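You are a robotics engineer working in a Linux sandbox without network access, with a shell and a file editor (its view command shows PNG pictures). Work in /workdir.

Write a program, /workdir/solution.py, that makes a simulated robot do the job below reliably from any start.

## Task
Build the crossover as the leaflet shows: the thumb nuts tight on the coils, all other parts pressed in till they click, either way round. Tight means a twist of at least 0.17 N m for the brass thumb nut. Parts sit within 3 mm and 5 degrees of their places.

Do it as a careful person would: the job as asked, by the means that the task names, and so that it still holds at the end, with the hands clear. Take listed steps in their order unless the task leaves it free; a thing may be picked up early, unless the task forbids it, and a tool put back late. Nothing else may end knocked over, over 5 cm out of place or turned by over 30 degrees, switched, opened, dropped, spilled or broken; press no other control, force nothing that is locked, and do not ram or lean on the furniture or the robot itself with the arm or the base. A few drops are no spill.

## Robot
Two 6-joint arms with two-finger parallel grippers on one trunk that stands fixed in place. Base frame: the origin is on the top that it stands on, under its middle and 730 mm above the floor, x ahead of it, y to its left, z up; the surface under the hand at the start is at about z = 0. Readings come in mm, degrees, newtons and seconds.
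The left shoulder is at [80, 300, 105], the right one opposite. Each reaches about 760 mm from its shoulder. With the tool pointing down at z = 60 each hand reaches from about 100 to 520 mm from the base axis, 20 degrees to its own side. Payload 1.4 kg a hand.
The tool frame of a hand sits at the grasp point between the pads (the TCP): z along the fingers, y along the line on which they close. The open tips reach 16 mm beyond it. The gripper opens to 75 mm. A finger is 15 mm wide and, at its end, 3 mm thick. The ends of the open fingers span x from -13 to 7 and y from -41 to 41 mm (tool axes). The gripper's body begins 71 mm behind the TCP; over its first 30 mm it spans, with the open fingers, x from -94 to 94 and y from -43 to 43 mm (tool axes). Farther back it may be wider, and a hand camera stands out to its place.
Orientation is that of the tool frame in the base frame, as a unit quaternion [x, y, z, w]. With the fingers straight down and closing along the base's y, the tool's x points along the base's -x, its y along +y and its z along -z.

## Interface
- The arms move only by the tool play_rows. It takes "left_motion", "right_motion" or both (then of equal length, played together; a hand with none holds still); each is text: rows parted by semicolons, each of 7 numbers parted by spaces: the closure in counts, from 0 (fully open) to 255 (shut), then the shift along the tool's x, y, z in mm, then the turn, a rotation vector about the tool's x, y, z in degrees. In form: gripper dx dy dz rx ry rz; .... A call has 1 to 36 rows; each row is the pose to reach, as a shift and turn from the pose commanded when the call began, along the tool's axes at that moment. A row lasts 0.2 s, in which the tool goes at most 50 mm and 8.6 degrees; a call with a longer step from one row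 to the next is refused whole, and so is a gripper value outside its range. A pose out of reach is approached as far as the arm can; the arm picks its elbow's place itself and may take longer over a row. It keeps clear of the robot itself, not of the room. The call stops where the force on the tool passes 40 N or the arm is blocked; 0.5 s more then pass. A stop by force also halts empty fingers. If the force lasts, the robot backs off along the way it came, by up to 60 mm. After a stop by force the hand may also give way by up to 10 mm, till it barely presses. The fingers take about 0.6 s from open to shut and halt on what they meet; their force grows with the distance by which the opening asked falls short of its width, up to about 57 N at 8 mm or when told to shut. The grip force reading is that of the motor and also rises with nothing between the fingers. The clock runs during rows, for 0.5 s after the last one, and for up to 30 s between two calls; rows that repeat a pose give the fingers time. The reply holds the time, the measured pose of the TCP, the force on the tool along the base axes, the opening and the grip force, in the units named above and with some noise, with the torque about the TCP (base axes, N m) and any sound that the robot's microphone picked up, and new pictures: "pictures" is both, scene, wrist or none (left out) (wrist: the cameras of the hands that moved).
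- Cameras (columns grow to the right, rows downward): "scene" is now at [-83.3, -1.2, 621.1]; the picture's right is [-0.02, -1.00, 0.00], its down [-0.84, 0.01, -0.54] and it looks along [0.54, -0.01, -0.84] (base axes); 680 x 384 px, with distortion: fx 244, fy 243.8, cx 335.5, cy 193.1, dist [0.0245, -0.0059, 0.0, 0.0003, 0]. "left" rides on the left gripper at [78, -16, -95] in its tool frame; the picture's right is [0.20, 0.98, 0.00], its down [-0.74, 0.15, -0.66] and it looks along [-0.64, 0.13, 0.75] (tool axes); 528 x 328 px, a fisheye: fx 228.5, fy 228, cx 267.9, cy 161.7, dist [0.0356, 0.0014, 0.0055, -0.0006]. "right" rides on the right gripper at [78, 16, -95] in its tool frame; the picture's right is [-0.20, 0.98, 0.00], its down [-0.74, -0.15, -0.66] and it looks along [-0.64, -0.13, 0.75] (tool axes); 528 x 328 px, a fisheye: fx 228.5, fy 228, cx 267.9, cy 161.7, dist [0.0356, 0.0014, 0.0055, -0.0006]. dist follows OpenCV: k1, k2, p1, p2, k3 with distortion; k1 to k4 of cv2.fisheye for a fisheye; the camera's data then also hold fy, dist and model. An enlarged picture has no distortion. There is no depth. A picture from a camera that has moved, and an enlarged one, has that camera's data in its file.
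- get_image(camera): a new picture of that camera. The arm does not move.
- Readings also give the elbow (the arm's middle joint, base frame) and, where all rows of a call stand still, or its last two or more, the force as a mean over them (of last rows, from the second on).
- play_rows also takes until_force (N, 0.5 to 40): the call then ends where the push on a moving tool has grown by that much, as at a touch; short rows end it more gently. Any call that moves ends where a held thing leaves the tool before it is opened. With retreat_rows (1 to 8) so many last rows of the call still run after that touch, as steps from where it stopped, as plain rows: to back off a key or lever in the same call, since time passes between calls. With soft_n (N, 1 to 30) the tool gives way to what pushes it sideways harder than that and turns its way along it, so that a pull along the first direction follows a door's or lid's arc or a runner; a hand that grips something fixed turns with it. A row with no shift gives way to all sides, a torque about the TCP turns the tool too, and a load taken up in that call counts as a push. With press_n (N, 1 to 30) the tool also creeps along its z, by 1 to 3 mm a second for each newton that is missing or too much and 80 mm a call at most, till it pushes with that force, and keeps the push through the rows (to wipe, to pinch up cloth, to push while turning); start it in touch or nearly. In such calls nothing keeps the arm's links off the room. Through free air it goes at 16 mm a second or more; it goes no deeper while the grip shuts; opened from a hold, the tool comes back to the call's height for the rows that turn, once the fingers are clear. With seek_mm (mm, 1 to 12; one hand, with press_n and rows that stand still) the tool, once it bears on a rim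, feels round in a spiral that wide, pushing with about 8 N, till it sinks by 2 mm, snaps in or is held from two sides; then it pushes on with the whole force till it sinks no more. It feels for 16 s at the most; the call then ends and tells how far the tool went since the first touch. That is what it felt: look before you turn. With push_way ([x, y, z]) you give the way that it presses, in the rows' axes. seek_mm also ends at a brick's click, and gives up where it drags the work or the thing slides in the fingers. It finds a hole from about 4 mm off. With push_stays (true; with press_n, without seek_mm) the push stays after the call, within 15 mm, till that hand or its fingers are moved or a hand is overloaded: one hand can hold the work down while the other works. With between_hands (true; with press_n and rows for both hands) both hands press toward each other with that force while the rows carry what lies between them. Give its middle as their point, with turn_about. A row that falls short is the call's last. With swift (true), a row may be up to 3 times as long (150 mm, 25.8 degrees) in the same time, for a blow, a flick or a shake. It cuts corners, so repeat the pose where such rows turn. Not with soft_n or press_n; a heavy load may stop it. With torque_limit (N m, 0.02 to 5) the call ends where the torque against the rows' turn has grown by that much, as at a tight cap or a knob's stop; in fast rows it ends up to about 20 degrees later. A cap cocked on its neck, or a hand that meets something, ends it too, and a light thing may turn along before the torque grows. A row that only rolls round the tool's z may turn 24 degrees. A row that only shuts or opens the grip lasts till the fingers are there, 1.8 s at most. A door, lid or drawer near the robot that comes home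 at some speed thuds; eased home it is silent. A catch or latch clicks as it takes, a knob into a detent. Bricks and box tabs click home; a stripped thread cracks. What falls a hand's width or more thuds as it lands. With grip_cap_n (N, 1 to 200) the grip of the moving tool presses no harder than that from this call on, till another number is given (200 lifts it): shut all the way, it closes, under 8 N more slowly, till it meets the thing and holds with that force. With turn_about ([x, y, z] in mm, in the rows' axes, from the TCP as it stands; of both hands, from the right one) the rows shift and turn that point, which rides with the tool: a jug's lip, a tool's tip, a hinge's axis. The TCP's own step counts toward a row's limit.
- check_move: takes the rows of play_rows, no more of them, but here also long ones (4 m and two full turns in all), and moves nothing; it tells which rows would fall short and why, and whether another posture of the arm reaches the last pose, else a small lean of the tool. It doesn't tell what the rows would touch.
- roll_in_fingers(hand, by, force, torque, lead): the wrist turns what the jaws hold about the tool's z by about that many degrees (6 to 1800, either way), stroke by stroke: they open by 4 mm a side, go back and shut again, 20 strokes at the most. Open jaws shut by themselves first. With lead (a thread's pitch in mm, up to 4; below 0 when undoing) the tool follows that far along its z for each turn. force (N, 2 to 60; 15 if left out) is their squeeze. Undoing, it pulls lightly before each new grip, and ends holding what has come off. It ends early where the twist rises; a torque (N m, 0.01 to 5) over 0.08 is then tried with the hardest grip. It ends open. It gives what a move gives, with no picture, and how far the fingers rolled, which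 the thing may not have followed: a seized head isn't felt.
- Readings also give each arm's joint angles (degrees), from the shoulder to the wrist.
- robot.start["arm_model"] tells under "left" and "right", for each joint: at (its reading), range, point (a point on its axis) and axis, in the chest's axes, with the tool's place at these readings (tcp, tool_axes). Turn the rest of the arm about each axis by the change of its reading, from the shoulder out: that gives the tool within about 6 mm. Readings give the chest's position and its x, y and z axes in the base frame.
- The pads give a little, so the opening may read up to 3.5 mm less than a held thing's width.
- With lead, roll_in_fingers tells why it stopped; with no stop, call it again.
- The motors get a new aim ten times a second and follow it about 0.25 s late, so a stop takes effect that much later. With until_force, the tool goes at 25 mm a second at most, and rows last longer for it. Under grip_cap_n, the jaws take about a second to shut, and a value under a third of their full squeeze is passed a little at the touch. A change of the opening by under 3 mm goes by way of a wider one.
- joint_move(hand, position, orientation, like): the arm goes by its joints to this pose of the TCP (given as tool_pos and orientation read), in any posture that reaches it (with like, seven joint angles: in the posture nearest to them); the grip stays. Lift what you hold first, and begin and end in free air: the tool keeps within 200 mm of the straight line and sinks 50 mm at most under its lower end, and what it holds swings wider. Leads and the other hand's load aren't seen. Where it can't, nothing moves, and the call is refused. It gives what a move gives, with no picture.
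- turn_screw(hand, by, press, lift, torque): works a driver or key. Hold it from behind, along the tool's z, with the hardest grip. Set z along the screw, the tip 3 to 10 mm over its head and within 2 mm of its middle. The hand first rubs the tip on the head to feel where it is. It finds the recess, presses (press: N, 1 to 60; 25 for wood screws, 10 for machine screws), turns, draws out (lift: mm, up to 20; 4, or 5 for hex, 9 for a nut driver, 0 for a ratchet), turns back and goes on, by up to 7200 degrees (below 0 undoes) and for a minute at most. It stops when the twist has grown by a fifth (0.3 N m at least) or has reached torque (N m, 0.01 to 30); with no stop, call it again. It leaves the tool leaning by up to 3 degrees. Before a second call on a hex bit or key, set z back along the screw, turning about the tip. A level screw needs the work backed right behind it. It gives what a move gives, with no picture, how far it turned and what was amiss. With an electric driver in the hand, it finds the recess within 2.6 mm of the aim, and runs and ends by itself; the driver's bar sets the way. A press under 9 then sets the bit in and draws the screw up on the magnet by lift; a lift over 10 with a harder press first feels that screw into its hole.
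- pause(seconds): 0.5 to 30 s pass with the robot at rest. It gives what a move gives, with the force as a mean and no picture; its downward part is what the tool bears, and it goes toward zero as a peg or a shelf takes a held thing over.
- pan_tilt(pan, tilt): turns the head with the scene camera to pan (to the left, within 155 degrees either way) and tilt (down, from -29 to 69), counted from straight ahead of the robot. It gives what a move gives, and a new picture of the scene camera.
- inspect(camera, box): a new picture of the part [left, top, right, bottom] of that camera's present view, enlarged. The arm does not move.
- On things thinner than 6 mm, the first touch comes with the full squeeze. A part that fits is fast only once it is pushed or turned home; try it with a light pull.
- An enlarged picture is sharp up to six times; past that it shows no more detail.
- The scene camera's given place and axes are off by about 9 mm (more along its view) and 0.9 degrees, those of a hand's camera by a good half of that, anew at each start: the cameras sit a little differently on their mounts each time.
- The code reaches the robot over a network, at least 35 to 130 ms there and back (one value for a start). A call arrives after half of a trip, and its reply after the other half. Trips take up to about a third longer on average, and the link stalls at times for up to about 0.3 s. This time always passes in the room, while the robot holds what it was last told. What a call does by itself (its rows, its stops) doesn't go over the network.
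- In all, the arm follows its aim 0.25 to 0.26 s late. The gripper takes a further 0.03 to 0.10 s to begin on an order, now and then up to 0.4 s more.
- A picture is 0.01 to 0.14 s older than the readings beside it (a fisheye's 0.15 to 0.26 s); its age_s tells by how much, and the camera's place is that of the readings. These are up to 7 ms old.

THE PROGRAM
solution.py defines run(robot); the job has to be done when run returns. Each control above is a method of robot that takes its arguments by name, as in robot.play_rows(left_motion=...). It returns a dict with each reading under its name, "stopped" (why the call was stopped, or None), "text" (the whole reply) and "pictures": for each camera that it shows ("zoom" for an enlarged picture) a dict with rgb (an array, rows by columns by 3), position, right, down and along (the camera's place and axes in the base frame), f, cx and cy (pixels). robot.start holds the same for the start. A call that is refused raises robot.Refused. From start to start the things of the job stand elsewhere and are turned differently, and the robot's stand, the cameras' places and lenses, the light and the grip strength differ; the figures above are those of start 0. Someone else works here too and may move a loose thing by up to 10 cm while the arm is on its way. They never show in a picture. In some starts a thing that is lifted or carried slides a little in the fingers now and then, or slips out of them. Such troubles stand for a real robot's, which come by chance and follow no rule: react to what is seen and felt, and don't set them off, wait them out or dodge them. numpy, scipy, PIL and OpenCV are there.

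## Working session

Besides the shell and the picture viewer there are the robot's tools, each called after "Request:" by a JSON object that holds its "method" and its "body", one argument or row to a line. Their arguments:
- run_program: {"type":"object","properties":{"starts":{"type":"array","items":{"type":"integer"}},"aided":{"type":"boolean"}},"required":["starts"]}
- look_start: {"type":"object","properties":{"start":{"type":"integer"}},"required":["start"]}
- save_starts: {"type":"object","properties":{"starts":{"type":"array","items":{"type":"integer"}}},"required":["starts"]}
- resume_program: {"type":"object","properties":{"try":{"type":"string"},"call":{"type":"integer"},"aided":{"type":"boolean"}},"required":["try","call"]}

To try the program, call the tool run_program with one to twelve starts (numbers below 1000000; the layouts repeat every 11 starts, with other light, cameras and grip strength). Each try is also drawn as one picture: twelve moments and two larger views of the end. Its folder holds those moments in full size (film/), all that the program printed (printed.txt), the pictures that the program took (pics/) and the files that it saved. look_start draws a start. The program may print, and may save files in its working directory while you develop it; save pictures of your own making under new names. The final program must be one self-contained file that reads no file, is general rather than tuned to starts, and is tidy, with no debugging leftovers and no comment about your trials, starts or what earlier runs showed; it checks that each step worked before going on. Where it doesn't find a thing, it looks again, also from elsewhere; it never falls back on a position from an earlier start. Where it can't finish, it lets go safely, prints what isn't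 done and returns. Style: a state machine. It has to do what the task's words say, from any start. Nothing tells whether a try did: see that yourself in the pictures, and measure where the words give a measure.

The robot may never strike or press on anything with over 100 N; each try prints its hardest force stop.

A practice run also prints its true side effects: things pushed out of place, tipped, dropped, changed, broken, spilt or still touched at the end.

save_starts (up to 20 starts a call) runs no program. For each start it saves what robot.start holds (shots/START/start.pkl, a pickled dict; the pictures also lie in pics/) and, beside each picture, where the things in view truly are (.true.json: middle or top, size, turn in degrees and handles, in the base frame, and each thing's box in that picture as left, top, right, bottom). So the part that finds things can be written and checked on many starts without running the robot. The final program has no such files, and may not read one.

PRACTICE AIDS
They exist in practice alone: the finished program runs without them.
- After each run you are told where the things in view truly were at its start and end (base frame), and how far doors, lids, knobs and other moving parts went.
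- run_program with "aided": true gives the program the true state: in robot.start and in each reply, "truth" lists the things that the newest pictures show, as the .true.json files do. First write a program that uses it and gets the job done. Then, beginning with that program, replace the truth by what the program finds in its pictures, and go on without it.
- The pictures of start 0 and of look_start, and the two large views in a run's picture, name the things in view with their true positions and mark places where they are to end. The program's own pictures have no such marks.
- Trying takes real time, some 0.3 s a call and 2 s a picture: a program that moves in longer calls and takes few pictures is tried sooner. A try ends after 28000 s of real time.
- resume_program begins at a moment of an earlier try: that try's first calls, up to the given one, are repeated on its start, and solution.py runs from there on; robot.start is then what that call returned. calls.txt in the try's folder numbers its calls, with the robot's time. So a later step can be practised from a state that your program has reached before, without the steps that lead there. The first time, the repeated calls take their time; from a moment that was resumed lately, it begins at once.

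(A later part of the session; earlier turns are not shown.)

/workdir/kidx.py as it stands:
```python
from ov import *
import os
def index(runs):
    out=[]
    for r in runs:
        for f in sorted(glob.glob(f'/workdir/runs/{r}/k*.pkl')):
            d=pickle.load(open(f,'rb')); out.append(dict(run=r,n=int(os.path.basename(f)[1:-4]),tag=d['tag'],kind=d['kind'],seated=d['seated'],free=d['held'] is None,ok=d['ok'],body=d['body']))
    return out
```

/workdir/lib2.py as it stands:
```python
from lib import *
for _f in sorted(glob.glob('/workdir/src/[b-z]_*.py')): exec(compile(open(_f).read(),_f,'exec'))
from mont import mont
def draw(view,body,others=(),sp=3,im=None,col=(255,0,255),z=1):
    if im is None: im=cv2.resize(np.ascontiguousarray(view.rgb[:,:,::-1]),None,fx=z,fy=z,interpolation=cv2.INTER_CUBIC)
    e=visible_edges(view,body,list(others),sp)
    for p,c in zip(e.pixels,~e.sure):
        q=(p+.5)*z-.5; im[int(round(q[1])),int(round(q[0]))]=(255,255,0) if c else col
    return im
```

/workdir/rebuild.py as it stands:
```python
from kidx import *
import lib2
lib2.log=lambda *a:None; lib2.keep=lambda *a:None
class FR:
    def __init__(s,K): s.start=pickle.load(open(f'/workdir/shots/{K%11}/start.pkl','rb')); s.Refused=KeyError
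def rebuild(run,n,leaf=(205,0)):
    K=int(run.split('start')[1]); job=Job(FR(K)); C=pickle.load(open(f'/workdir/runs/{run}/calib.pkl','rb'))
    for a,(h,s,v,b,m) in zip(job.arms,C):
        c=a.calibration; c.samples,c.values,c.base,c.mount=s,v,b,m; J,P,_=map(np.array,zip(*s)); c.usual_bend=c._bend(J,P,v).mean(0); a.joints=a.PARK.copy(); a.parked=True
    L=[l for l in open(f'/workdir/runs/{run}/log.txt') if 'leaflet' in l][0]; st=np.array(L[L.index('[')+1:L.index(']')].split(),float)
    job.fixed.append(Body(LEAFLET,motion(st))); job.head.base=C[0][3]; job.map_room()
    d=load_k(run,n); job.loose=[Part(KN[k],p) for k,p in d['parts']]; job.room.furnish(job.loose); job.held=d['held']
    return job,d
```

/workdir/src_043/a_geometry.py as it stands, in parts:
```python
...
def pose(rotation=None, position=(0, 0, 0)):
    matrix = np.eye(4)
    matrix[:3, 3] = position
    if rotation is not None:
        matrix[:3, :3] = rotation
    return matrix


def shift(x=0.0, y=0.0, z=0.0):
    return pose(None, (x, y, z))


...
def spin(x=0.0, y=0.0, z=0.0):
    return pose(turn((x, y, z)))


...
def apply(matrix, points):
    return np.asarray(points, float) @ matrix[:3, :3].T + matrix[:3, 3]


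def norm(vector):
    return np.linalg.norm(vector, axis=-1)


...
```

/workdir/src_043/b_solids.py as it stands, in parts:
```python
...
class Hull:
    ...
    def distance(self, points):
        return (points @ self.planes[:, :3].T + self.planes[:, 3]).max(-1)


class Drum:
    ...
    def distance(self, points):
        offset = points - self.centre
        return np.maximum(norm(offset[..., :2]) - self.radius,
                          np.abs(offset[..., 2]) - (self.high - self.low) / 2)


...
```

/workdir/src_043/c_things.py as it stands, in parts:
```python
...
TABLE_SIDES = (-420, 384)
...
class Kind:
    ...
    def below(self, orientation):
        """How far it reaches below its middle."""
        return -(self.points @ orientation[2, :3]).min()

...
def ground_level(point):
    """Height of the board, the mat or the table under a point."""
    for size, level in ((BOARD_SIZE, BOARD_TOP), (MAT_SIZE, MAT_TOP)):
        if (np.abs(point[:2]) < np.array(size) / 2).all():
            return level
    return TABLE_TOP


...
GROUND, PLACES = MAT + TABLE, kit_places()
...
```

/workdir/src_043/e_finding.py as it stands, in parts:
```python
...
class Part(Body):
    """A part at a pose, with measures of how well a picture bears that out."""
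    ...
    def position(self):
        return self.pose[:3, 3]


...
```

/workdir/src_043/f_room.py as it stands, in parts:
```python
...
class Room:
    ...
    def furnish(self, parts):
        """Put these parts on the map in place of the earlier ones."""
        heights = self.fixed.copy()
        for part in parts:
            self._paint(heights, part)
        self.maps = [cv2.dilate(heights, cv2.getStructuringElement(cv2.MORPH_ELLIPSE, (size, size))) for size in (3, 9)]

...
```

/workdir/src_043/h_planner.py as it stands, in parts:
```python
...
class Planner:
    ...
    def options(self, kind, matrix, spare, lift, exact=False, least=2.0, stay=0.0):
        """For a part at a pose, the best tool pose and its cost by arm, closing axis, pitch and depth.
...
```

```bash
cd /workdir && cat tpics.py; cat cfg.py; cat cfg_flip.py; cat devtail.py; cat ov.py | head -40; cat src/i_head.py
```

```text
import sys,cv2,numpy as np
from mont import mont
run=sys.argv[1]; cols=int(sys.argv[2]); size=int(sys.argv[3]); ims=[]
for n in sys.argv[4:]:
    im=cv2.imread(f'/workdir/runs/{run}/pics/{int(n):03d}_zoom.png'); im=cv2.resize(im,(size,size*im.shape[0]//im.shape[1])); cv2.putText(im,n,(3,16),0,.5,(0,255,255),1); ims.append(im)
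mont(ims,cols,'/workdir/v/m.png')
VERBOSE=False; SEATED=False
VERBOSE=True; SEATED=False
def setup(job):
    pick={7:[0,1,2,3,4,5,10],6:[8,9],8:[10],9:[12],10:[8,9,13]}
    if START%11 in pick: only(job,pick[START%11]); return
    only(job,[6,7]); cal=Job.calibrate
    def calibrate(s):
        if not getattr(s,'flipped',0):
            s.flipped=1
            for p in s.loose:
                if p.kind.name=='resistor': p.pose=p.pose@spin(x=180)
        return cal(s)
    Job.calibrate=calibrate


# ---- development only ----
import os, pickle, time, traceback
np.set_printoptions(precision=2, suppress=True, linewidth=220)
_f=open('log.txt','w'); _T=[]; _S=dict(n=0,t=0.0,t0=time.time(),calls=0,truth={})
START=int(os.getcwd().split('start')[-1]) if 'start' in os.getcwd() else -1
def log(*a): print(*a,file=_f,flush=True)
def clock(job): return f"t={_S['t']:.0f} real={time.time()-_S['t0']:.0f} call={_S['calls']}"
def track(arm,reply):
    _T.append(dict(hand=arm.hand,t=reply['time_s'],cmd=arm.kinematics.solve(arm.command),q=arm.joints,aim=arm.aim,sag=arm.sag,force=reply[arm.hand+'_ft_force'],moment=arm.moment,w=arm.opening,state=_S.get('state'),call=_S['calls'],tool=arm.tool,goal=arm.goal))
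    odd={k:v for k,v in reply.items() if (k in('stopped','heard') and v) or 'reach' in k or 'short' in k}
    if odd: log('    !',odd)
    if VERBOSE: log('     mv',arm.hand,'err',(arm.tool-arm.goal)[:3,3],'dq',arm.joints-arm.aim,'F',reply[arm.hand+'_ft_force'],'w',arm.opening)
def keep(tag,view,body,others,ok):
    _S['n']+=1; im=np.ascontiguousarray(view.rgb[:,:,::-1]).copy()
    pickle.dump(dict(tag=tag,call=_S['calls'],f=view.f,middle=view.middle,pose=view.pose,body=body and body.pose,ok=ok,others=[(getattr(getattr(o,'kind',None),'name',len(o.solids)),o.pose) for o in others],**_S['info']()),open(f"k{_S['n']:03d}.pkl",'wb'))
    cv2.imwrite(f"k{_S['n']:03d}_raw.png",im)
    _f.seek(_f.tell()-1); log('  #%d'%_S['n'])
def seated(job):
    if SEATED and job.held is not None:
        _S['seated']=True; h=job.held; r=job.arm.calibration.residual
        try: job.sight_place()
        except Trouble as e: log(e)
        log('  SEATED',job.part.kind.name,'held error',(job.arm.tool@h-job.arm.tool@job.held)[:3,3],'off',(job.arm.tool@job.held-job.move.target)[:2,3]); job.held=h; job.arm.calibration.residual=r; _S['seated']=False
class Spy:
    def __init__(s,robot): s._r=robot; s.start=robot.start; s.Refused=robot.Refused
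    def __getattr__(s,name):
        def call(**k):
            r=getattr(s._r,name)(**k); _S['calls']+=1; _S['t']=r.get('time_s',_S['t'])
            if r.get('truth'): _S['truth']=r['truth']
            return r
        return call
def run(robot):
    job=Job(Spy(robot))
    _S['info']=lambda: dict(kind=job.part and job.part.kind.name,held=job.held,arms=[(a.hand,a.calibration.mount,a.opening,a.parked) for a in job.arms],target=job.move and job.move.target,rest=job.place and job.rest(),seated=_S.get('seated'),truth=_S['truth'],parts=[(p.kind.name,p.pose) for p in job.others()])
    try:
        setup(job); job.run()
    except Exception:
        log(traceback.format_exc()); raise
    finally:
        log('END',clock(job)); pickle.dump(_T,open('track.pkl','wb')); pickle.dump([(a.hand,a.calibration.samples,a.calibration.values,a.calibration.base,a.calibration.mount) for a in job.arms],open('calib.pkl','wb'))
VERBOSE=False; SEATED=False
def setup(job): pass
def only(job,names):
    """work on these places alone, but know all parts"""
    keepers=[p for i,p in enumerate(PLACES) if i in names]; fa=Finder.find_all
    Job.todo=property(lambda s:[p for p in keepers if p not in s.fitted])
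    Finder.find_all=lambda s,kinds,least=0.8: fa(s,[p.kind for p in PLACES if p not in job.fitted],least)
from lib2 import *
import sys, pickle
KN={k.name:k for k in KINDS}
def load_k(run,n):
    d=pickle.load(open(f'/workdir/runs/{run}/k{n:03d}.pkl','rb')); im=cv2.imread(f'/workdir/runs/{run}/k{n:03d}_raw.png')
    v=View(dict(rgb=im[:,:,::-1],f=d['f'],cx=d['middle'][0],cy=d['middle'][1]),d['pose']); d['view']=v
    act=[a for a in d['arms'] if not a[3]]; a=act[-1] if act else d['arms'][0]; d['arm']=a
    d['tool']=v.pose@inverse(a[1]); d['fing']=Body(finger_solids(a[2]),d['tool'])
    d['P']=[Body(KN[n].solids,p) for n,p in d['parts']]
    d['fixed']=[Body(BOARD,np.eye(4)),Body(GROUND,np.eye(4))]
    d['B']=Body(KN[d['kind']].solids,d['body']) if d['tag'] in('held','look') and d['kind'] and d['body'] is not None else None
    if d['tag']=='board' and d['held'] is not None: d['B']=Body(KN[d['kind']].solids,d['tool']@d['held'])
    return d
def overlay(run,n,z=1,crop=None,raw=False):
    d=load_k(run,n); v=d['view']; B=[d['B']] if d['B'] else []
    if raw: im=cv2.resize(np.ascontiguousarray(v.rgb[:,:,::-1]),None,fx=z,fy=z,interpolation=cv2.INTER_CUBIC)
    else:
        im=draw(v,d['fixed'][0],[d['fixed'][1],d['fing'],*B,*d['P']],5,z=z,col=(0,255,255))
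        im=draw(v,d['fing'],[*d['fixed'],*B,*d['P']],4,im=im,z=z,col=(0,0,255))
        if B: im=draw(v,B[0],[*d['fixed'],d['fing'],*d['P']],3,im=im,z=z)
    if crop and B:
        c=v.project(B[0].pose[:3,3])*z; r=crop*v.scale(B[0].pose[:3,3])*z
        im=cv2.getRectSubPix(im,(int(2*r),int(2*r)),(float(round(c[0]))+.5*(1-int(2*r)%2),float(round(c[1]))+.5*(1-int(2*r)%2)))
    cv2.putText(im,f"{n} {d['tag']}",(3,14),0,.5,(255,255,255),1)
    return im
if __name__=='__main__':
    run=sys.argv[1]; cols=int(sys.argv[2]); z=float(sys.argv[3]); crop=float(sys.argv[4])
    ims=[overlay(run,int(n.rstrip('r')),z,crop,n.endswith('r')) for n in sys.argv[5:]]
    print([i.shape for i in ims]); mont(ims,cols,'/workdir/v/m.png')


# ----------------------------------------------------------------------------
# The scene camera, which finds the board and gives the overview of the table.
# ----------------------------------------------------------------------------

class Head:
    GAZES = [(0, 48), (14, 52), (-14, 52)]

    def __init__(self, robot):
        self.robot = robot
        self.base = None  # the robot's base in the board's frame

    def overview(self, gaze, fitted):
        """A sharp picture of the whole table, with the camera placed by the board and the mat."""
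        pan, tilt = self.GAZES[gaze % len(self.GAZES)]
        picture = self.robot.pan_tilt(pan=pan, tilt=tilt)["pictures"]["scene"]
        base = self._green_patch(View(picture, camera_pose(picture))) if self.base is None else self.base
        self.wide = View(picture, base @ camera_pose(picture))
        corners = self.wide.project(lattice((-245, -435, TABLE_TOP), (255, 395, 22), 1000))
        low, high = corners.min(0), corners.max(0)
        size = ((high - low)[1] / 2 + 4) * self.wide.size / self.wide.size[1]
        tiles = [self._enlarged((low + high) / 2 + (size - 4) * (column, row), size)
                 for row in (-0.5, 0.5) for column in (-1, 0, 1)]
        view = View(mosaic(tiles), self.wide.pose)
        guesses = [spin(z=angle) for angle in (-3, 0, 3)]
        board = search_pose(view, guesses, BOARD, [Body(MAT, np.eye(4)), *fitted], 66, 3, 14)
        for steps in ((3, 3), (2, 1)):
            others = [Body(TABLE, board), *(Body(part.solids, board @ part.pose) for part in fitted)]
            fit = fit_pose(view, Body(BOARD + MAT, board), others, information(20, 1.5), steps, 9)
            board = fit.pose
        log('  overview', round(fit.support, 2), step_of(board))  #DEV
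        if fit.support < 0.5:
            raise Trouble("the board does not show in the scene picture")
        view.pose = inverse(board) @ view.pose
        if self.base is None:
            ray = View(picture, camera_pose(picture)).rays(self.wide.project(board[:3, 3]))
            middle = picture["position"] + ray * (-TABLE_TOP - picture["position"][2]) / ray[2]
            self.base = inverse(shift(*middle) @ spin(z=turn_vector(inverse(base) @ board)[2]))
        self.wide.pose = view.pose
        view.light = view.light_on_mat([Body(BOARD + GROUND, np.eye(4))])
        return view

    def _enlarged(self, middle, size):
        middle = np.clip(middle, size / 2, self.wide.size - size / 2)
        box = [int(edge) for edge in (*(middle - size / 2), *(middle + size / 2))]
        return self.robot.inspect(camera="scene", box=box)["pictures"]["zoom"]

    @staticmethod
    def _green_patch(view):
        """The base's pose as judged from the largest patch of the board's green."""
        green = likelihoods(view.colours.reshape(-1, 3)).argmax(1)
        green = np.isin(green, [MATERIALS.index(name) for name in ("board", "trace", "green")]).reshape(view.size[::-1])
        rays = view.rays(pixel_grid((0, 0), view.size, 1))
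        patches, count = ndimage.label(ndimage.binary_closing(green & (rays[..., 2] < -0.4)))
        if not count:
            raise Trouble("the board does not show in the scene picture")
        rays = rays[patches == np.bincount(patches[patches > 0]).argmax()]
        points = view.eye + rays * (-TABLE_TOP - view.eye[2]) / rays[:, 2:]
        middle, sides, angle = cv2.minAreaRect(points[:, :2].astype(np.float32))
        return inverse(shift(*middle, -TABLE_TOP) @ spin(z=wrap(angle + 90 * (sides[0] > sides[1]), 180)))

    def leaflet(self):
        """The leaflet, which stands behind the mat."""
        picture = self._enlarged(self.wide.project((283, -25, 107)), self.wide.f * self.wide.size / self.wide.size[0])
        view, ground = View(picture, self.wide.pose), [Body(GROUND, np.eye(4))]
        guesses = [shift(205, y, TABLE_TOP) @ spin(z=angle) for y in (-45, 45) for angle in (-4, 0, 4)]
        guess = search_pose(view, guesses, LEAFLET, ground, 50, 2)
        guess = view.slide(guess, 0, TABLE_TOP)
        fit = fit_pose(view, Body(LEAFLET, guess), ground, information((30, 30, 0.1), (0.05, 0.05, 5)), (3, 3, 2, 1))
        log('  leaflet', round(fit.support, 2), step_of(fit.pose))  #DEV
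        return Body(LEAFLET, fit.pose)
```

```bash
cd /workdir && ls shots | head -30; ls shots/0 shots/0/pics; python - <<'E'
import json,glob
for k in range(11):
    f=glob.glob(f'/workdir/shots/{k}/pics/*scene*.true.json')
    if not f: print(k,'none'); continue
    d=json.load(open(f[0]))
    if k==0: print(json.dumps(d)[:700])
E
cat tplan2.py; ls runs | tail -30
```

```text
0
1
10
100
101
102
103
104
105
106
107
108
109
110
111
112
113
114
115
116
117
118
119
120
121
122
123
124
125
126
shots/0:
pics
start.pkl

shots/0/pics:
000_left.json
000_left.png
000_left.true.json
000_right.json
000_right.png
000_right.true.json
000_scene.json
000_scene.png
000_scene.true.json
{"time_s": 0.0, "things": [{"name": "large copper coil", "centre": [439.0, 339.0, 26.0], "size": [58.0, 58.0, 30.0], "yaw": 177.0, "tilt": 0, "foot_top_z": [11.0, 41.0], "box": [211, 150, 233, 171]}, {"name": "medium copper coil", "centre": [209.0, 220.0, 24.0], "size": [48.0, 48.0, 26.0], "yaw": -47.0, "tilt": 0, "foot_top_z": [11.0, 37.0], "box": [237, 216, 258, 237]}, {"name": "small copper coil", "centre": [195.0, 306.0, 22.0], "size": [38.0, 38.0, 22.0], "yaw": -26.0, "tilt": 0, "foot_top_z": [11.0, 33.0], "box": [204, 224, 223, 241]}, {"name": "brass thumb nut", "centre": [339.0, 392.0, 21.0], "size": [25.0, 25.0, 19.0], "yaw": -101.0, "tilt": 0, "foot_top_z": [11.0, 30.0], "box": [191
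from rebuild import *
import time
for run in sys.argv[1:]:
    job,d=rebuild(run,3); room,pl=job.room,job.planner; print('==',run,len(job.loose))
    loose=list(job.loose); placed=[]; todo=list(PLACES); out=[]; t0=time.time(); total=0
    while todo:
        kind=todo[0].kind; places=[p for p in todo if p.kind is kind]; best=None
        for part in [p for p in loose if p.kind is kind]:
            others=[p for p in loose+placed if p is not part]; room.furnish(others)
            m,place=pl.plan(part,places,others,0.3)
            if m and (best is None or m.cost<best[0].cost): best=(m,place,part)
        if best is None: out.append(f'FAIL {kind.name} '+str([p.position for p in loose if p.kind is kind])); todo.pop(0); continue
        m,place,part=best
        if m.cost>7 or not m.final: out.append(f"{kind.name} {part.position.round()} t{kind.tilt(part.pose):.0f} {m.arm.hand[0]} w{m.width}+{m.opening-m.width} tilt{angle_between(m.tool[:3,2],-Z):.0f} cost {m.cost:.1f} -> {'goal' if m.final else ''} t{kind.tilt(m.target):.0f}")
        if m.final: loose.remove(part); todo.remove(place); placed.append(Part(kind,place.pose))
        else:
            part.pose=kind.levelled(m.target,MAT_TOP)
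            if len(out)>30: break
    print('\n'.join('   '+o for o in out),flush=True)
037_start213
037_start214
037_start215
038_start216
038_start217
038_start218
038_start219
038_start220
038_start221
038_start222
038_start223
039_start224
039_start225
039_start226
039_start227
041_start226
042_start1
042_start2
042_start226
042_start227
043_start2
043_start215
043_start217
043_start218
043_start219
043_start227
044_start228
044_start229
044_start230
044_start231
```

```bash
cd /workdir && cat > tmoved.py <<'E'
"""how often a part moved by 6-10 cm has no grasp"""
from rebuild import *
import json
rng=np.random.default_rng(0)
N=int(sys.argv[1]); tot=bad=0; B=[]
for run in sys.argv[2:]:
    job,d=rebuild(run,3); P=job.planner; loose=list(job.loose); t0=time.time(); n0=bad
    order=[p.kind for p in PLACES]
    for part in loose:
        kind=part.kind
        others=[p for p in loose if p is not part and order.index(p.kind)>=order.index(kind)]+[Part(p.kind,p.pose) for p in PLACES[:order.index(kind)]]
        job.room.furnish(others); k=0
        for _ in range(200):
            a=rng.uniform(0,2*np.pi); r=rng.uniform(40,100); xy=part.position[:2]+r*np.array([np.cos(a),np.sin(a)])
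            g=ground_level(np.r_[xy,0.]); rad=norm(np.array(kind.size[:2]))/2 if not kind.round else kind.size[0]/2
            if abs(xy[0])<85+rad and abs(xy[1])<170+rad: continue
            if min(b.distance(np.r_[xy,g+8.]) for b in job.trunk+job.fixed[2:])<rad: continue
            if any(norm(o.position[:2]-xy)<rad+max(o.kind.size[:2])/2+2 for o in others): continue
            M=shift(*xy,g+kind.below(part.pose))@spin(z=rng.uniform(-30,30))@pose(part.pose[:3,:3]); c=np.inf
            for sq in P.SQUEEZES:
                c=min(c,P.options(kind,M,sq[0],50,least=sq[1])[1].min()+sq[2])
                if c<20: break
            tot+=1; k+=1
            if not np.isfinite(c): bad+=1; B.append((run,kind.name,M)); print('  ',run,kind.name,xy.round(),'nearest',round(min(norm(o.position[:2]-xy) for o in others)))
            if k==N: break
    print(run,bad-n0,tot,round(time.time()-t0),flush=True)
print(bad,'of',tot)
E
export OMP_NUM_THREADS=1; (timeout 550 python tmoved.py 20 037_start213 037_start214 037_start215 038_start216 038_start217 > /tmp/a.txt 2>&1 & timeout 550 python tmoved.py 20 038_start218 038_start219 038_start220 038_start221 038_start222 038_start223 > /tmp/b.txt 2>&1; wait); cat /tmp/a.txt /tmp/b.txt
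```

```text
   037_start213 small coil [-214.  258.] nearest 210
   037_start213 thumb nut [ -9. 418.] nearest 205
   037_start213 thumb nut [ 10. 444.] nearest 217
   037_start213 thumb nut [  4. 382.] nearest 168
   037_start213 thumb nut [-112.  421.] nearest 279
   037_start213 thumb nut [-74. 410.] nearest 243
   037_start213 thumb nut [-50. 426.] nearest 237
   037_start213 thumb nut [-126.  388.] nearest 273
   037_start213 thumb nut [  6. 380.] nearest 165
   037_start213 thumb nut [-18. 437.] nearest 225
   037_start213 thumb nut [-59. 411.] nearest 232
   037_start213 thumb nut [-119.  390.] nearest 268
   037_start213 thumb nut [-45. 448.] nearest 250
   037_start213 fuse [ 166. -128.] nearest 34
037_start213 14 300 3
   037_start214 small coil [106. 394.] nearest 287
   037_start214 thumb nut [-245.  196.] nearest 123
   037_start214 resistor [167. -69.] nearest 64
037_start214 3 600 3
   037_start215 thumb nut [-13. 378.] nearest 298
   037_start215 thumb nut [-11. 388.] nearest 307
   037_start215 thumb nut [-69. 391.] nearest 325
   037_start215 thumb nut [-62. 414.] nearest 345
   037_start215 terminal block [-233. -326.] nearest 76
   037_start215 terminal block [-229. -335.] nearest 75
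   037_start215 resistor [ 270. -213.] nearest 129
   037_start215 resistor [ 178. -296.] nearest 50
   037_start215 resistor [ 231. -283.] nearest 50
   037_start215 fuse [-208. -337.] nearest 121
037_start215 10 900 3
   038_start216 large coil [-36. 390.] nearest 154
   038_start216 large coil [-48. 396.] nearest 152
   038_start216 large coil [-14. 401.] nearest 177
   038_start216 large coil [ 50. 380.] nearest 202
   038_start216 large coil [ 18. 397.] nearest 198
   038_start216 large coil [-11. 401.] nearest 179
   038_start216 large coil [-48. 410.] nearest 164
   038_start216 large coil [  7. 402.] nearest 193
   038_start216 large coil [-58. 387.] nearest 139
   038_start216 large coil [ 17. 439.] nearest 226
   038_start216 large coil [ 58. 426.] nearest 227
   038_start216 thumb nut [-226.  269.] nearest 206
   038_start216 resistor [ 157. -170.] nearest 54
   038_start216 resistor [ 209. -255.] nearest 82
   038_start216 resistor [ 209. -255.] nearest 82
038_start216 15 1200 3
   038_start217 medium coil [-33. 377.] nearest 47
   038_start217 medium coil [ -1. 390.] nearest 82
   038_start217 yellow capacitor [ 133. -450.] nearest 338
   038_start217 yellow capacitor [ 142. -460.] nearest 351
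   038_start217 small coil [-138.  435.] nearest 232
   038_start217 small coil [ -1. 398.] nearest 91
   038_start217 small coil [-115.  449.] nearest 216
   038_start217 small coil [-82. 453.] nearest 189
   038_start217 small coil [-33. 423.] nearest 131
   038_start217 small coil [-32. 418.] nearest 128
   038_start217 small coil [-68. 411.] nearest 158
   038_start217 small coil [-58. 452.] nearest 168
   038_start217 thumb nut [ 88. 423.] nearest 341
   038_start217 thumb nut [ 32. 391.] nearest 306
   038_start217 thumb nut [ -9. 399.] nearest 302
   038_start217 thumb nut [ 66. 409.] nearest 325
   038_start217 thumb nut [ 13. 416.] nearest 325
   038_start217 thumb nut [ 31. 393.] nearest 308
   038_start217 thumb nut [132. 434.] nearest 360
   038_start217 resistor [ 288. -294.] nearest 102
   038_start217 resistor [ 246. -230.] nearest 114
   038_start217 resistor [ 138. -221.] nearest 44
   038_start217 resistor [ 296. -231.] nearest 144
   038_start217 resistor [ 308. -241.] nearest 146
   038_start217 resistor [ 254. -235.] nearest 113
   038_start217 resistor [ 283. -244.] nearest 125
   038_start217 fuse [ 161. -380.] nearest 93
   038_start217 fuse [ 203. -391.] nearest 133
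   038_start217 fuse [ 156. -393.] nearest 86
   038_start217 fuse [ 261. -397.] nearest 191
038_start217 30 1500 3
72 of 1500
   038_start218 yellow capacitor [ 125. -458.] nearest 343
   038_start218 yellow capacitor [ 149. -456.] nearest 350
   038_start218 black capacitor [-230. -394.] nearest 332
   038_start218 thumb nut [ 18. 393.] nearest 117
   038_start218 thumb nut [-22. 400.] nearest 134
   038_start218 thumb nut [  7. 385.] nearest 111
   038_start218 thumb nut [-13. 382.] nearest 115
   038_start218 terminal block [ 167. -411.] nearest 51
   038_start218 terminal block [ 164. -411.] nearest 49
038_start218 9 300 4
   038_start219 large coil [-220.  286.] nearest 128
   038_start219 resistor [-222. -368.] nearest 89
   038_start219 resistor [-215. -350.] nearest 91
038_start219 3 600 3
   038_start220 blue capacitor [ 249. -295.] nearest 184
   038_start220 blue capacitor [ 258. -294.] nearest 189
   038_start220 thumb nut [-81. 386.] nearest 325
   038_start220 thumb nut [-62. 381.] nearest 313
038_start220 4 900 3
   038_start221 blue capacitor [ 166. -455.] nearest 217
   038_start221 blue capacitor [ 140. -451.] nearest 193
   038_start221 blue capacitor [ 171. -439.] nearest 213
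   038_start221 blue capacitor [ 127. -447.] nearest 180
   038_start221 thumb nut [130. 440.] nearest 366
   038_start221 thumb nut [ 95. 411.] nearest 331
   038_start221 thumb nut [139. 451.] nearest 379
   038_start221 thumb nut [123. 394.] nearest 320
038_start221 8 1200 3
   038_start222 thumb nut [-107.  425.] nearest 247
   038_start222 thumb nut [-151.  425.] nearest 278
   038_start222 thumb nut [-35. 413.] nearest 195
   038_start222 thumb nut [-108.  435.] nearest 254
   038_start222 fuse [ 168. -103.] nearest 86
   038_start222 medium coil [-200.  277.] nearest 110
   038_start222 medium coil [-202.  281.] nearest 114
   038_start222 medium coil [-226.  263.] nearest 127
038_start222 8 1500 3
   038_start223 large coil [113. 401.] nearest 140
   038_start223 large coil [ 92. 378.] nearest 117
   038_start223 medium coil [-162.  381.] nearest 286
038_start223 3 1800 3
35 of 1800
```

```bash
cd /workdir && ls runs/044_start228/pics/*.png | xargs -n1 basename | tr '\n' ' '; grep -n "pan_tilt" runs/044_start228/calls.txt; sed -n 125,150p runs/044_start228/calls.txt; grep -n "MAT\b\|^TABLE\|^GROUND\|^LEAFLET\|_TOP" src/c_things.py | head -20
```

```text
000_left.png 000_right.png 000_scene.png 006_scene.png 007_zoom.png 008_zoom.png 009_zoom.png 010_zoom.png 011_zoom.png 012_zoom.png 013_zoom.png 016_zoom.png 019_zoom.png 021_zoom.png 024_zoom.png 027_zoom.png 029_zoom.png 032_zoom.png 037_zoom.png 040_zoom.png 042_zoom.png 045_zoom.png 048_zoom.png 050_zoom.png 053_zoom.png 058_zoom.png 070_zoom.png 074_zoom.png 084_zoom.png 089_zoom.png 092_zoom.png 095_zoom.png 097_zoom.png 103_zoom.png 106_zoom.png 116_zoom.png 119_zoom.png 121_zoom.png 124_zoom.png 143_zoom.png 147_zoom.png 151_zoom.png 155_zoom.png 157_zoom.png 159_zoom.png 163_zoom.png 167_zoom.png 177_scene.png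 178_zoom.png 179_zoom.png 180_zoom.png 181_zoom.png 182_zoom.png 183_zoom.png 185_zoom.png 191_zoom.png 194_zoom.png 196_zoom.png 199_zoom.png 201_zoom.png 206_zoom.png 285_zoom.png 287_zoom.png 294_zoom.png 297_zoom.png 308_zoom.png 314_zoom.png 317_zoom.png 320_zoom.png 322_zoom.png 324_zoom.png 327_zoom.png 384_zoom.png 387_scene.png 388_zoom.png 389_zoom.png 390_zoom.png 391_zoom.png 392_zoom.png 393_zoom.png 394_scene.png 395_zoom.png 396_zoom.png 397_zoom.png 398_zoom.png 399_zoom.png 400_zoom.png 402_zoom.png 407_scene.png 408_zoom.png 409_zoom.png 410_zoom.png 411_zoom.png 412_zoom.png 413_zoom.png 414_scene.png 415_zoom.png 416_zoom.png 417_zoom.png 418_zoom.png 419_zoom.png 420_zoom.png 5:5 8.4 s pan_tilt
148:148 216.0 s pan_tilt
341:341 559.5 s pan_tilt
348:348 567.4 s pan_tilt
361:361 590.5 s pan_tilt
368:368 598.9 s pan_tilt
125 181.9 s inspect
126 183.6 s play_rows
127 186.8 s play_rows
128 187.0 s inspect
129 188.3 s play_rows
130 188.5 s inspect
131 190.7 s play_rows
132 190.8 s inspect
133 192.6 s play_rows
134 194.1 s play_rows
135 195.1 s play_rows
136 195.2 s inspect
137 196.8 s play_rows
138 202.4 s play_rows
139 202.6 s inspect
140 204.4 s play_rows
141 205.6 s play_rows
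142 206.7 s play_rows
143 207.7 s play_rows
144 208.7 s play_rows
145 211.0 s play_rows
146 214.1 s play_rows
147 214.9 s joint_move
148 216.0 s pan_tilt
149 216.2 s inspect
150 216.3 s inspect
41:LEVELS = BOARD_TOP, MAT_TOP, TABLE_TOP = 0.0, -11.1, -22.1
43:TABLE_SIDES = (-420, 384)
55:    solids = [box("board", BOARD_SIZE, -1.6, 0), box("wood", BOARD_SIZE, MAT_TOP, -1.6)]
87:    solids = [Hull("mat", outline(1.5, (MAT_TOP - 1, MAT_TOP))), Hull("wood", outline(0, (TABLE_TOP, MAT_TOP - 0.5)))]
89:        solids += [box("black", (6, 124), MAT_TOP, MAT_TOP + 8, (84 * side, 0)),
90:                   box("black", (64, 6), MAT_TOP, MAT_TOP + 8, (0, 159 * side))]
97:    return [box("wood", (1200, left - right), TABLE_TOP - 20, TABLE_TOP, (100, (left + right) / 2)),
250:    for size, level in ((BOARD_SIZE, BOARD_TOP), (MAT_SIZE, MAT_TOP)):
253:    return TABLE_TOP
263:BOARD, MAT, TABLE, LEAFLET = board_solids(), mat_solids(), table_solids(), leaflet_solids()
264:GROUND, PLACES = MAT + TABLE, kit_places()
```

```bash
cd /workdir && sed -n 38,110p src/c_things.py; python tpics.py 044_start228 3 520 10 167 181 391 402 418
```

```text
COLOURS = SHADES[:, 1]

BOARD_SIZE, MAT_SIZE = (160, 310), (330, 740)
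LEVELS = BOARD_TOP, MAT_TOP, TABLE_TOP = 0.0, -11.1, -22.1
WORK_LOW, WORK_HIGH = np.array([-290, -420]), np.array([290, 400])
TABLE_SIDES = (-420, 384)
STUDS = {"large coil": (40, 85), "medium coil": (40, 8), "small coil": (40, -60)}
COILS = {"large coil": (29, 30), "medium coil": (24, 26), "small coil": (19, 22)}
RINGS = {"yellow": (-37, 95), "blue": (-37, 47), "red": (-37, 3), "black": (-37, -36)}
CANS = {"yellow": (17, 45), "blue": (14.5, 40), "red": (12, 35), "black": (10.5, 30)}
CLIPS = [(-40, -72), (-40, -105)]
TERMINALS = [(0, 139), (0, -139)]
FUSE_HOLDER = (48, -112)
STUD_END, RING_HEIGHT, WALL_HEIGHT = 11.0, 8.0, 6.0


def board_solids():
    solids = [box("board", BOARD_SIZE, -1.6, 0), box("wood", BOARD_SIZE, MAT_TOP, -1.6)]
    solids += [box("trace", (4.8, 240), 0, 0.03, (x, 0)) for x in (1.7, -68.2)]
    solids += [Drum("steel", 2.7, 0, 0.8, (72 * a, 147 * b)) for a in (-1, 1) for b in (-1, 1)]
    for name, (x, y) in STUDS.items():
        radius, height = COILS[name]
        solids += [Drum("brass", 3.1, height, height + STUD_END, (x, y)),
                   Drum("board", 3.0, 0, height, (x, y)),
                   Drum("white", radius + 1.5, 0, 0.06, (x - 0.25, y), radius - 0.2),
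                   box("trace", (36, 4.8), 0, 0.03, (21, y))]
    for colour, (x, y) in RINGS.items():
        radius = CANS[colour][0] + 0.35
        solids += [Drum("white", radius + 4, 0, RING_HEIGHT, (x, y), radius),
                   Drum(colour, radius, 0, 0.1, (x, y)), box("trace", (70, 4.8), 0, 0.03, (-33, y))]
    for (x, y), side in itertools.product(CLIPS, (-1, 1)):
        solids += [box("brass", (30, 2.4), 0, WALL_HEIGHT, (x, y + 7.65 * side)),
                   box("brass", (2.4, 8), 0, WALL_HEIGHT, (x + 25.6 * side, y))]
    sockets = [(*at, 36.9, 16.9) for at in TERMINALS] + [(*FUSE_HOLDER, 10.9, 28.9)]
    for (x, y, length, width), side in itertools.product(sockets, (-1, 1)):
        solids += [box("black", (length + 4, 2), 0, WALL_HEIGHT, (x, y + side * (width / 2 + 1))),
                   box("black", (2, width), 0, WALL_HEIGHT, (x + side * (length / 2 + 1), y))]
    return solids


def mat_solids():
    """The mat on its panel, with the cradle that holds the board."""
    length, width = np.array(MAT_SIZE) / 2

    def outline(inset, heights):
        corner = [(20 * np.cos(a) - 20 - inset, 20 * np.sin(a) - 20 - inset) for a in np.radians([0, 45, 90])]
        return [(a * (length + x), b * (width + y), z)
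                for x, y in corner for a in (-1, 1) for b in (-1, 1) for z in heights]

    solids = [Hull("mat", outline(1.5, (MAT_TOP - 1, MAT_TOP))), Hull("wood", outline(0, (TABLE_TOP, MAT_TOP - 0.5)))]
    for side in (-1, 1):
        solids += [box("black", (6, 124), MAT_TOP, MAT_TOP + 8, (84 * side, 0)),
                   box("black", (64, 6), MAT_TOP, MAT_TOP + 8, (0, 159 * side))]
    return solids


def table_solids():
    """The table over a dark floor."""
    right, left = TABLE_SIDES
    return [box("wood", (1200, left - right), TABLE_TOP - 20, TABLE_TOP, (100, (left + right) / 2)),
            box("black", (20000, 20000), -760, -750)]


def leaflet_solids():
    """A slanted card with its props. Its frame lies in the middle of its foot."""
    return [Hull("white", [(x, y, z) for y in (-211, 211) for x, z in ((0, 0), (0, 8), (146, 264), (146, 0))])]


def coil_solids(radius, height):
    top = height / 2
    return [Drum("white", radius, top - 1.5, top, bore=3.5), Drum("white", radius, -top, 1.5 - top, bore=3.5),
            Drum("copper", radius - 1.4, 1.5 - top, top - 1.5), Drum("bore", 3.5, 0.1 - top, top - 0.1)]
```

View /workdir/v/m.png

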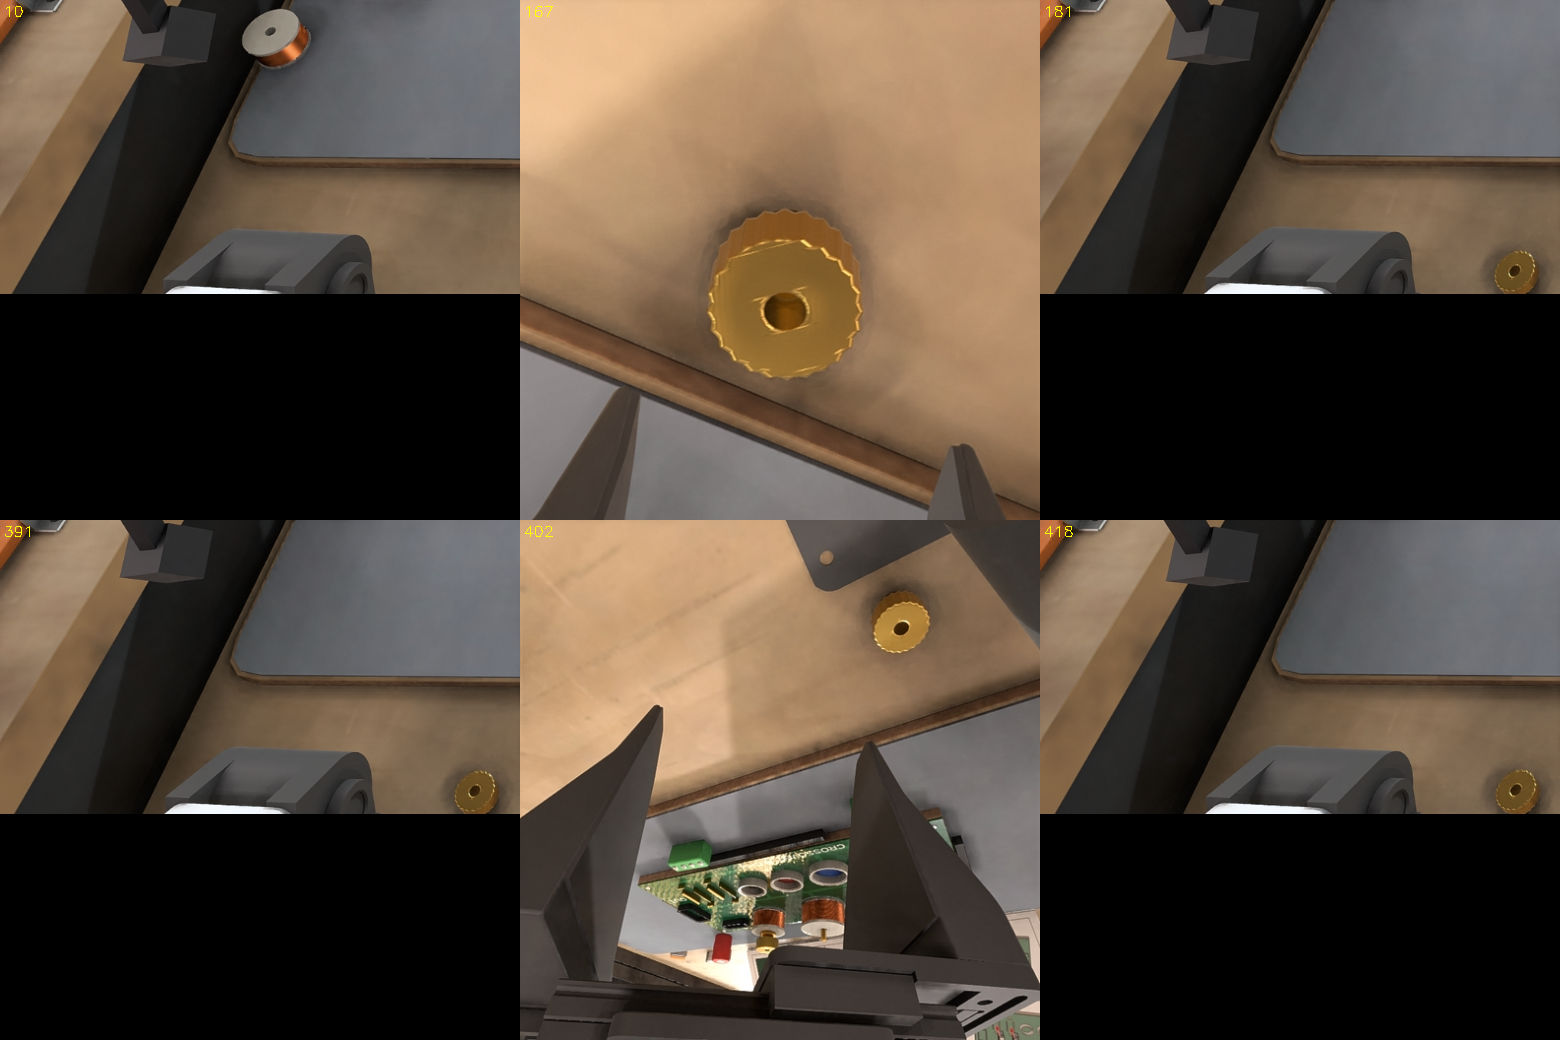

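```bash
cd /workdir && cat > tmoved2.py <<'E'
"""collect valid ungraspable moved positions"""
from rebuild import *
rng=np.random.default_rng(1)
N=int(sys.argv[1]); tot=bad=0; B=[]
RUNS='037_start213 037_start214 037_start215 038_start216 038_start217 038_start218 038_start219 038_start220 038_start221 038_start222 038_start223'.split()
for run in RUNS:
    job,d=rebuild(run,3); P=job.planner; loose=list(job.loose)
    order=[p.kind for p in PLACES]
    for i,part in enumerate(loose):
        kind=part.kind
        others=[p for p in loose if p is not part and order.index(p.kind)>=order.index(kind)]+[Part(p.kind,p.pose) for p in PLACES[:order.index(kind)]]
        job.room.furnish(others); k=0
        for _ in range(10*N):
            a=rng.uniform(0,2*np.pi); r=rng.uniform(50,100); xy=part.position[:2]+r*np.array([np.cos(a),np.sin(a)])
            g=ground_level(np.r_[xy,0.]); M=shift(*xy,g+kind.below(part.pose))@spin(z=rng.uniform(-30,30))@pose(part.pose[:3,:3])
            pts=apply(M,kind.points)
            if g==BOARD_TOP or any(ground_level(p)>g for p in pts): continue
            if not TABLE_SIDES[0]+5<xy[1]<TABLE_SIDES[1]-5: continue
            cells=((pts[:,:2]-job.room.LOW)//job.room.CELL).astype(int)
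            if (job.room.maps[0][tuple(cells.T)]>pts[:,2]+1).any(): continue
            c=np.inf
            for sq in P.SQUEEZES:
                c=min(c,P.options(kind,M,sq[0],50,least=sq[1])[1].min()+sq[2])
                if c<20: break
            tot+=1; k+=1
            if not np.isfinite(c): bad+=1; B.append((run,i,M)); print('  ',run,kind.name,xy.round(),'nearest',round(min(norm(o.position[:2]-xy) for o in others)))
            if k==N: break
print(bad,'of',tot); pickle.dump(B,open('v/bad.pkl','wb'))
E
export OMP_NUM_THREADS=1; timeout 550 python tmoved2.py 60
```

```text
   037_start213 yellow capacitor [ 280. -301.] nearest 300
   037_start213 yellow capacitor [ 271. -404.] nearest 367
   037_start213 red capacitor [-223. -399.] nearest 271
   037_start213 red capacitor [-223. -396.] nearest 270
   037_start213 red capacitor [-218. -359.] nearest 250
   037_start213 resistor [ 176. -407.] nearest 67
   037_start213 resistor [ 216. -324.] nearest 27
   037_start213 resistor [ 210. -408.] nearest 66
   037_start213 resistor [ 190. -390.] nearest 47
   037_start213 resistor [ 195. -403.] nearest 59
   037_start213 resistor [ 230. -342.] nearest 33
   037_start213 resistor [ 218. -295.] nearest 54
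   037_start213 resistor [ 194. -404.] nearest 60
   037_start213 resistor [ 202. -376.] nearest 32
   037_start213 resistor [ 231. -299.] nearest 57
   037_start213 resistor [ 199. -397.] nearest 53
   037_start213 fuse [ 148. -169.] nearest 21
   037_start213 fuse [ 164. -153.] nearest 24
   037_start214 thumb nut [-233.  232.] nearest 90
   037_start214 thumb nut [-227.  290.] nearest 141
   037_start214 thumb nut [-235.  221.] nearest 81
   037_start214 thumb nut [-235.  272.] nearest 127
   037_start214 thumb nut [-248.  290.] nearest 148
   037_start214 thumb nut [-233.  298.] nearest 150
   037_start214 thumb nut [-245.  187.] nearest 128
   037_start214 thumb nut [-249.  183.] nearest 126
   037_start214 thumb nut [-238.  223.] nearest 99
   037_start214 terminal block [-269.  113.] nearest 295
   037_start214 resistor [177. -75.] nearest 76
   037_start214 resistor [139. -61.] nearest 36
   037_start215 large coil [-219.  218.] nearest 196
   037_start215 blue capacitor [ 307. -317.] nearest 220
   037_start215 thumb nut [-298.    6.] nearest 148
   037_start215 terminal block [-220. -355.] nearest 78
   037_start215 terminal block [-225. -337.] nearest 72
   037_start215 terminal block [-218. -347.] nearest 71
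   037_start215 resistor [ 263. -204.] nearest 135
   037_start215 resistor [ 282. -203.] nearest 144
   037_start215 resistor [ 259. -226.] nearest 113
   037_start215 resistor [ 242. -206.] nearest 127
   037_start215 resistor [ 242. -287.] nearest 52
   037_start215 resistor [ 270. -278.] nearest 77
   037_start215 resistor [ 232. -202.] nearest 129
   037_start215 resistor [ 202. -290.] nearest 42
   037_start215 resistor [ 289. -226.] nearest 128
   037_start215 resistor [ 183. -182.] nearest 151
   037_start215 resistor [ 228. -202.] nearest 129
   037_start215 resistor [ 253. -205.] nearest 131
   037_start215 fuse [-225. -307.] nearest 136
   037_start215 fuse [-216. -323.] nearest 127
   037_start215 fuse [-238. -327.] nearest 149
   038_start216 red capacitor [ 237. -247.] nearest 165
   038_start216 thumb nut [-222.  291.] nearest 225
   038_start216 thumb nut [298. 223.] nearest 293
   038_start216 terminal block [-262.  110.] nearest 226
   038_start216 resistor [ 183. -219.] nearest 99
   038_start216 resistor [ 159. -149.] nearest 43
   038_start216 resistor [ 220. -255.] nearest 85
   038_start216 resistor [ 126. -174.] nearest 44
   038_start216 resistor [ 178. -234.] nearest 84
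   038_start216 resistor [ 184. -248.] nearest 79
   038_start216 resistor [ 164. -150.] nearest 48
   038_start216 resistor [ 135. -172.] nearest 44
   038_start216 fuse [-282. -247.] nearest 137
   038_start216 fuse [-234. -321.] nearest 187
   038_start216 fuse [-232. -328.] nearest 193
   038_start216 fuse [-240. -291.] nearest 159
   038_start216 fuse [-204. -316.] nearest 178
   038_start216 fuse [-213. -332.] nearest 195
   038_start216 fuse [-239. -286.] nearest 153
   038_start216 fuse [-227. -321.] nearest 185
   038_start217 large coil [270. 272.] nearest 207
   038_start217 resistor [-208. -330.] nearest 97
   038_start217 resistor [ 288. -304.] nearest 99
   038_start217 resistor [ 294. -223.] nearest 148
   038_start217 resistor [ 258. -226.] nearest 123
   038_start217 resistor [ 264. -227.] nearest 125
   038_start217 resistor [ 287. -241.] nearest 130
   038_start217 resistor [ 294. -286.] nearest 110
   038_start217 resistor [ 270. -254.] nearest 109
   038_start217 fuse [ 126. -388.] nearest 56
   038_start217 fuse [ 285. -360.] nearest 218
   038_start217 fuse [ 279. -371.] nearest 210
   038_start217 fuse [ 287. -331.] nearest 225
   038_start217 fuse [ 284. -301.] nearest 204
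   038_start217 fuse [ 243. -259.] nearest 146
   038_start217 fuse [ 257. -311.] nearest 190
   038_start217 fuse [ 191. -411.] nearest 122
   038_start217 fuse [ 274. -319.] nearest 208
   038_start217 fuse [ 195. -399.] nearest 125
   038_start217 fuse [ 260. -266.] nearest 165
   038_start217 fuse [ 262. -358.] nearest 195
   038_start217 fuse [ 288. -360.] nearest 221
   038_start217 fuse [ 147. -391.] nearest 77
   038_start217 fuse [ 281. -363.] nearest 213
   038_start217 fuse [ 206. -254.] nearest 114
   038_start218 black capacitor [-226. -384.] nearest 325
   038_start218 terminal block [ 170. -412.] nearest 55
   038_start218 terminal block [ 166. -411.] nearest 50
   038_start218 terminal block [ 187. -400.] nearest 67
   038_start218 terminal block [ 177. -394.] nearest 56
   038_start218 resistor [178. -19.] nearest 141
   038_start218 resistor [180. 114.] nearest 143
   038_start218 resistor [175. -32.] nearest 129
   038_start218 fuse [ 218. -164.] nearest 171
   038_start219 large coil [-215.  274.] nearest 116
   038_start219 terminal block [-198. -371.] nearest 133
   038_start219 terminal block [-221. -370.] nearest 156
   038_start219 terminal block [-201. -346.] nearest 144
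   038_start219 terminal block [-229. -376.] nearest 163
   038_start219 terminal block [-226. -411.] nearest 158
   038_start219 terminal block [-229. -405.] nearest 160
   038_start219 terminal block [-215. -405.] nearest 147
   038_start219 terminal block [-208. -383.] nearest 141
   038_start219 terminal block [-200. -374.] nearest 135
   038_start219 resistor [-219. -374.] nearest 84
   038_start219 resistor [-242. -344.] nearest 116
   038_start219 resistor [-246. -392.] nearest 107
   038_start219 resistor [-203. -390.] nearest 65
   038_start219 resistor [-231. -356.] nearest 102
   038_start219 resistor [-244. -352.] nearest 114
   038_start219 resistor [-228. -363.] nearest 96
   038_start220 medium coil [-227.  217.] nearest 69
   038_start220 medium coil [-237.  186.] nearest 94
   038_start220 blue capacitor [ 297. -309.] nearest 229
   038_start220 blue capacitor [ 247. -290.] nearest 179
   038_start220 blue capacitor [ 249. -290.] nearest 180
   038_start220 blue capacitor [ 280. -293.] nearest 205
   038_start220 small coil [-236.  296.] nearest 222
   038_start220 small coil [-230.  224.] nearest 238
   038_start220 small coil [-243.  196.] nearest 224
   038_start220 small coil [-235.  201.] nearest 224
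   038_start220 small coil [-233.  296.] nearest 219
   038_start220 small coil [-230.  225.] nearest 237
   038_start220 fuse [-220. -348.] nearest 244
   038_start220 fuse [-228. -341.] nearest 246
   038_start221 thumb nut [-238.  198.] nearest 151
   038_start221 thumb nut [-241.  199.] nearest 153
   038_start221 resistor [ 175. -119.] nearest 147
   038_start221 resistor [191. -40.] nearest 152
   038_start221 resistor [189. -73.] nearest 149
   038_start221 resistor [177. -20.] nearest 140
   038_start221 resistor [181. -47.] nearest 142
   038_start221 fuse [ 191. -415.] nearest 44
   038_start221 fuse [ 178. -414.] nearest 33
   038_start221 fuse [ 132. -408.] nearest 26
   038_start221 fuse [ 188. -391.] nearest 35
   038_start222 fuse [ 181. -105.] nearest 91
   038_start222 medium coil [-237.  291.] nearest 139
   038_start222 medium coil [-226.  281.] nearest 134
   038_start222 medium coil [-215.  294.] nearest 118
   038_start222 medium coil [-226.  283.] nearest 134
   038_start222 medium coil [-224.  291.] nearest 128
   038_start222 medium coil [-229.  296.] nearest 130
   038_start222 medium coil [-222.  274.] nearest 127
155 of 9900
```

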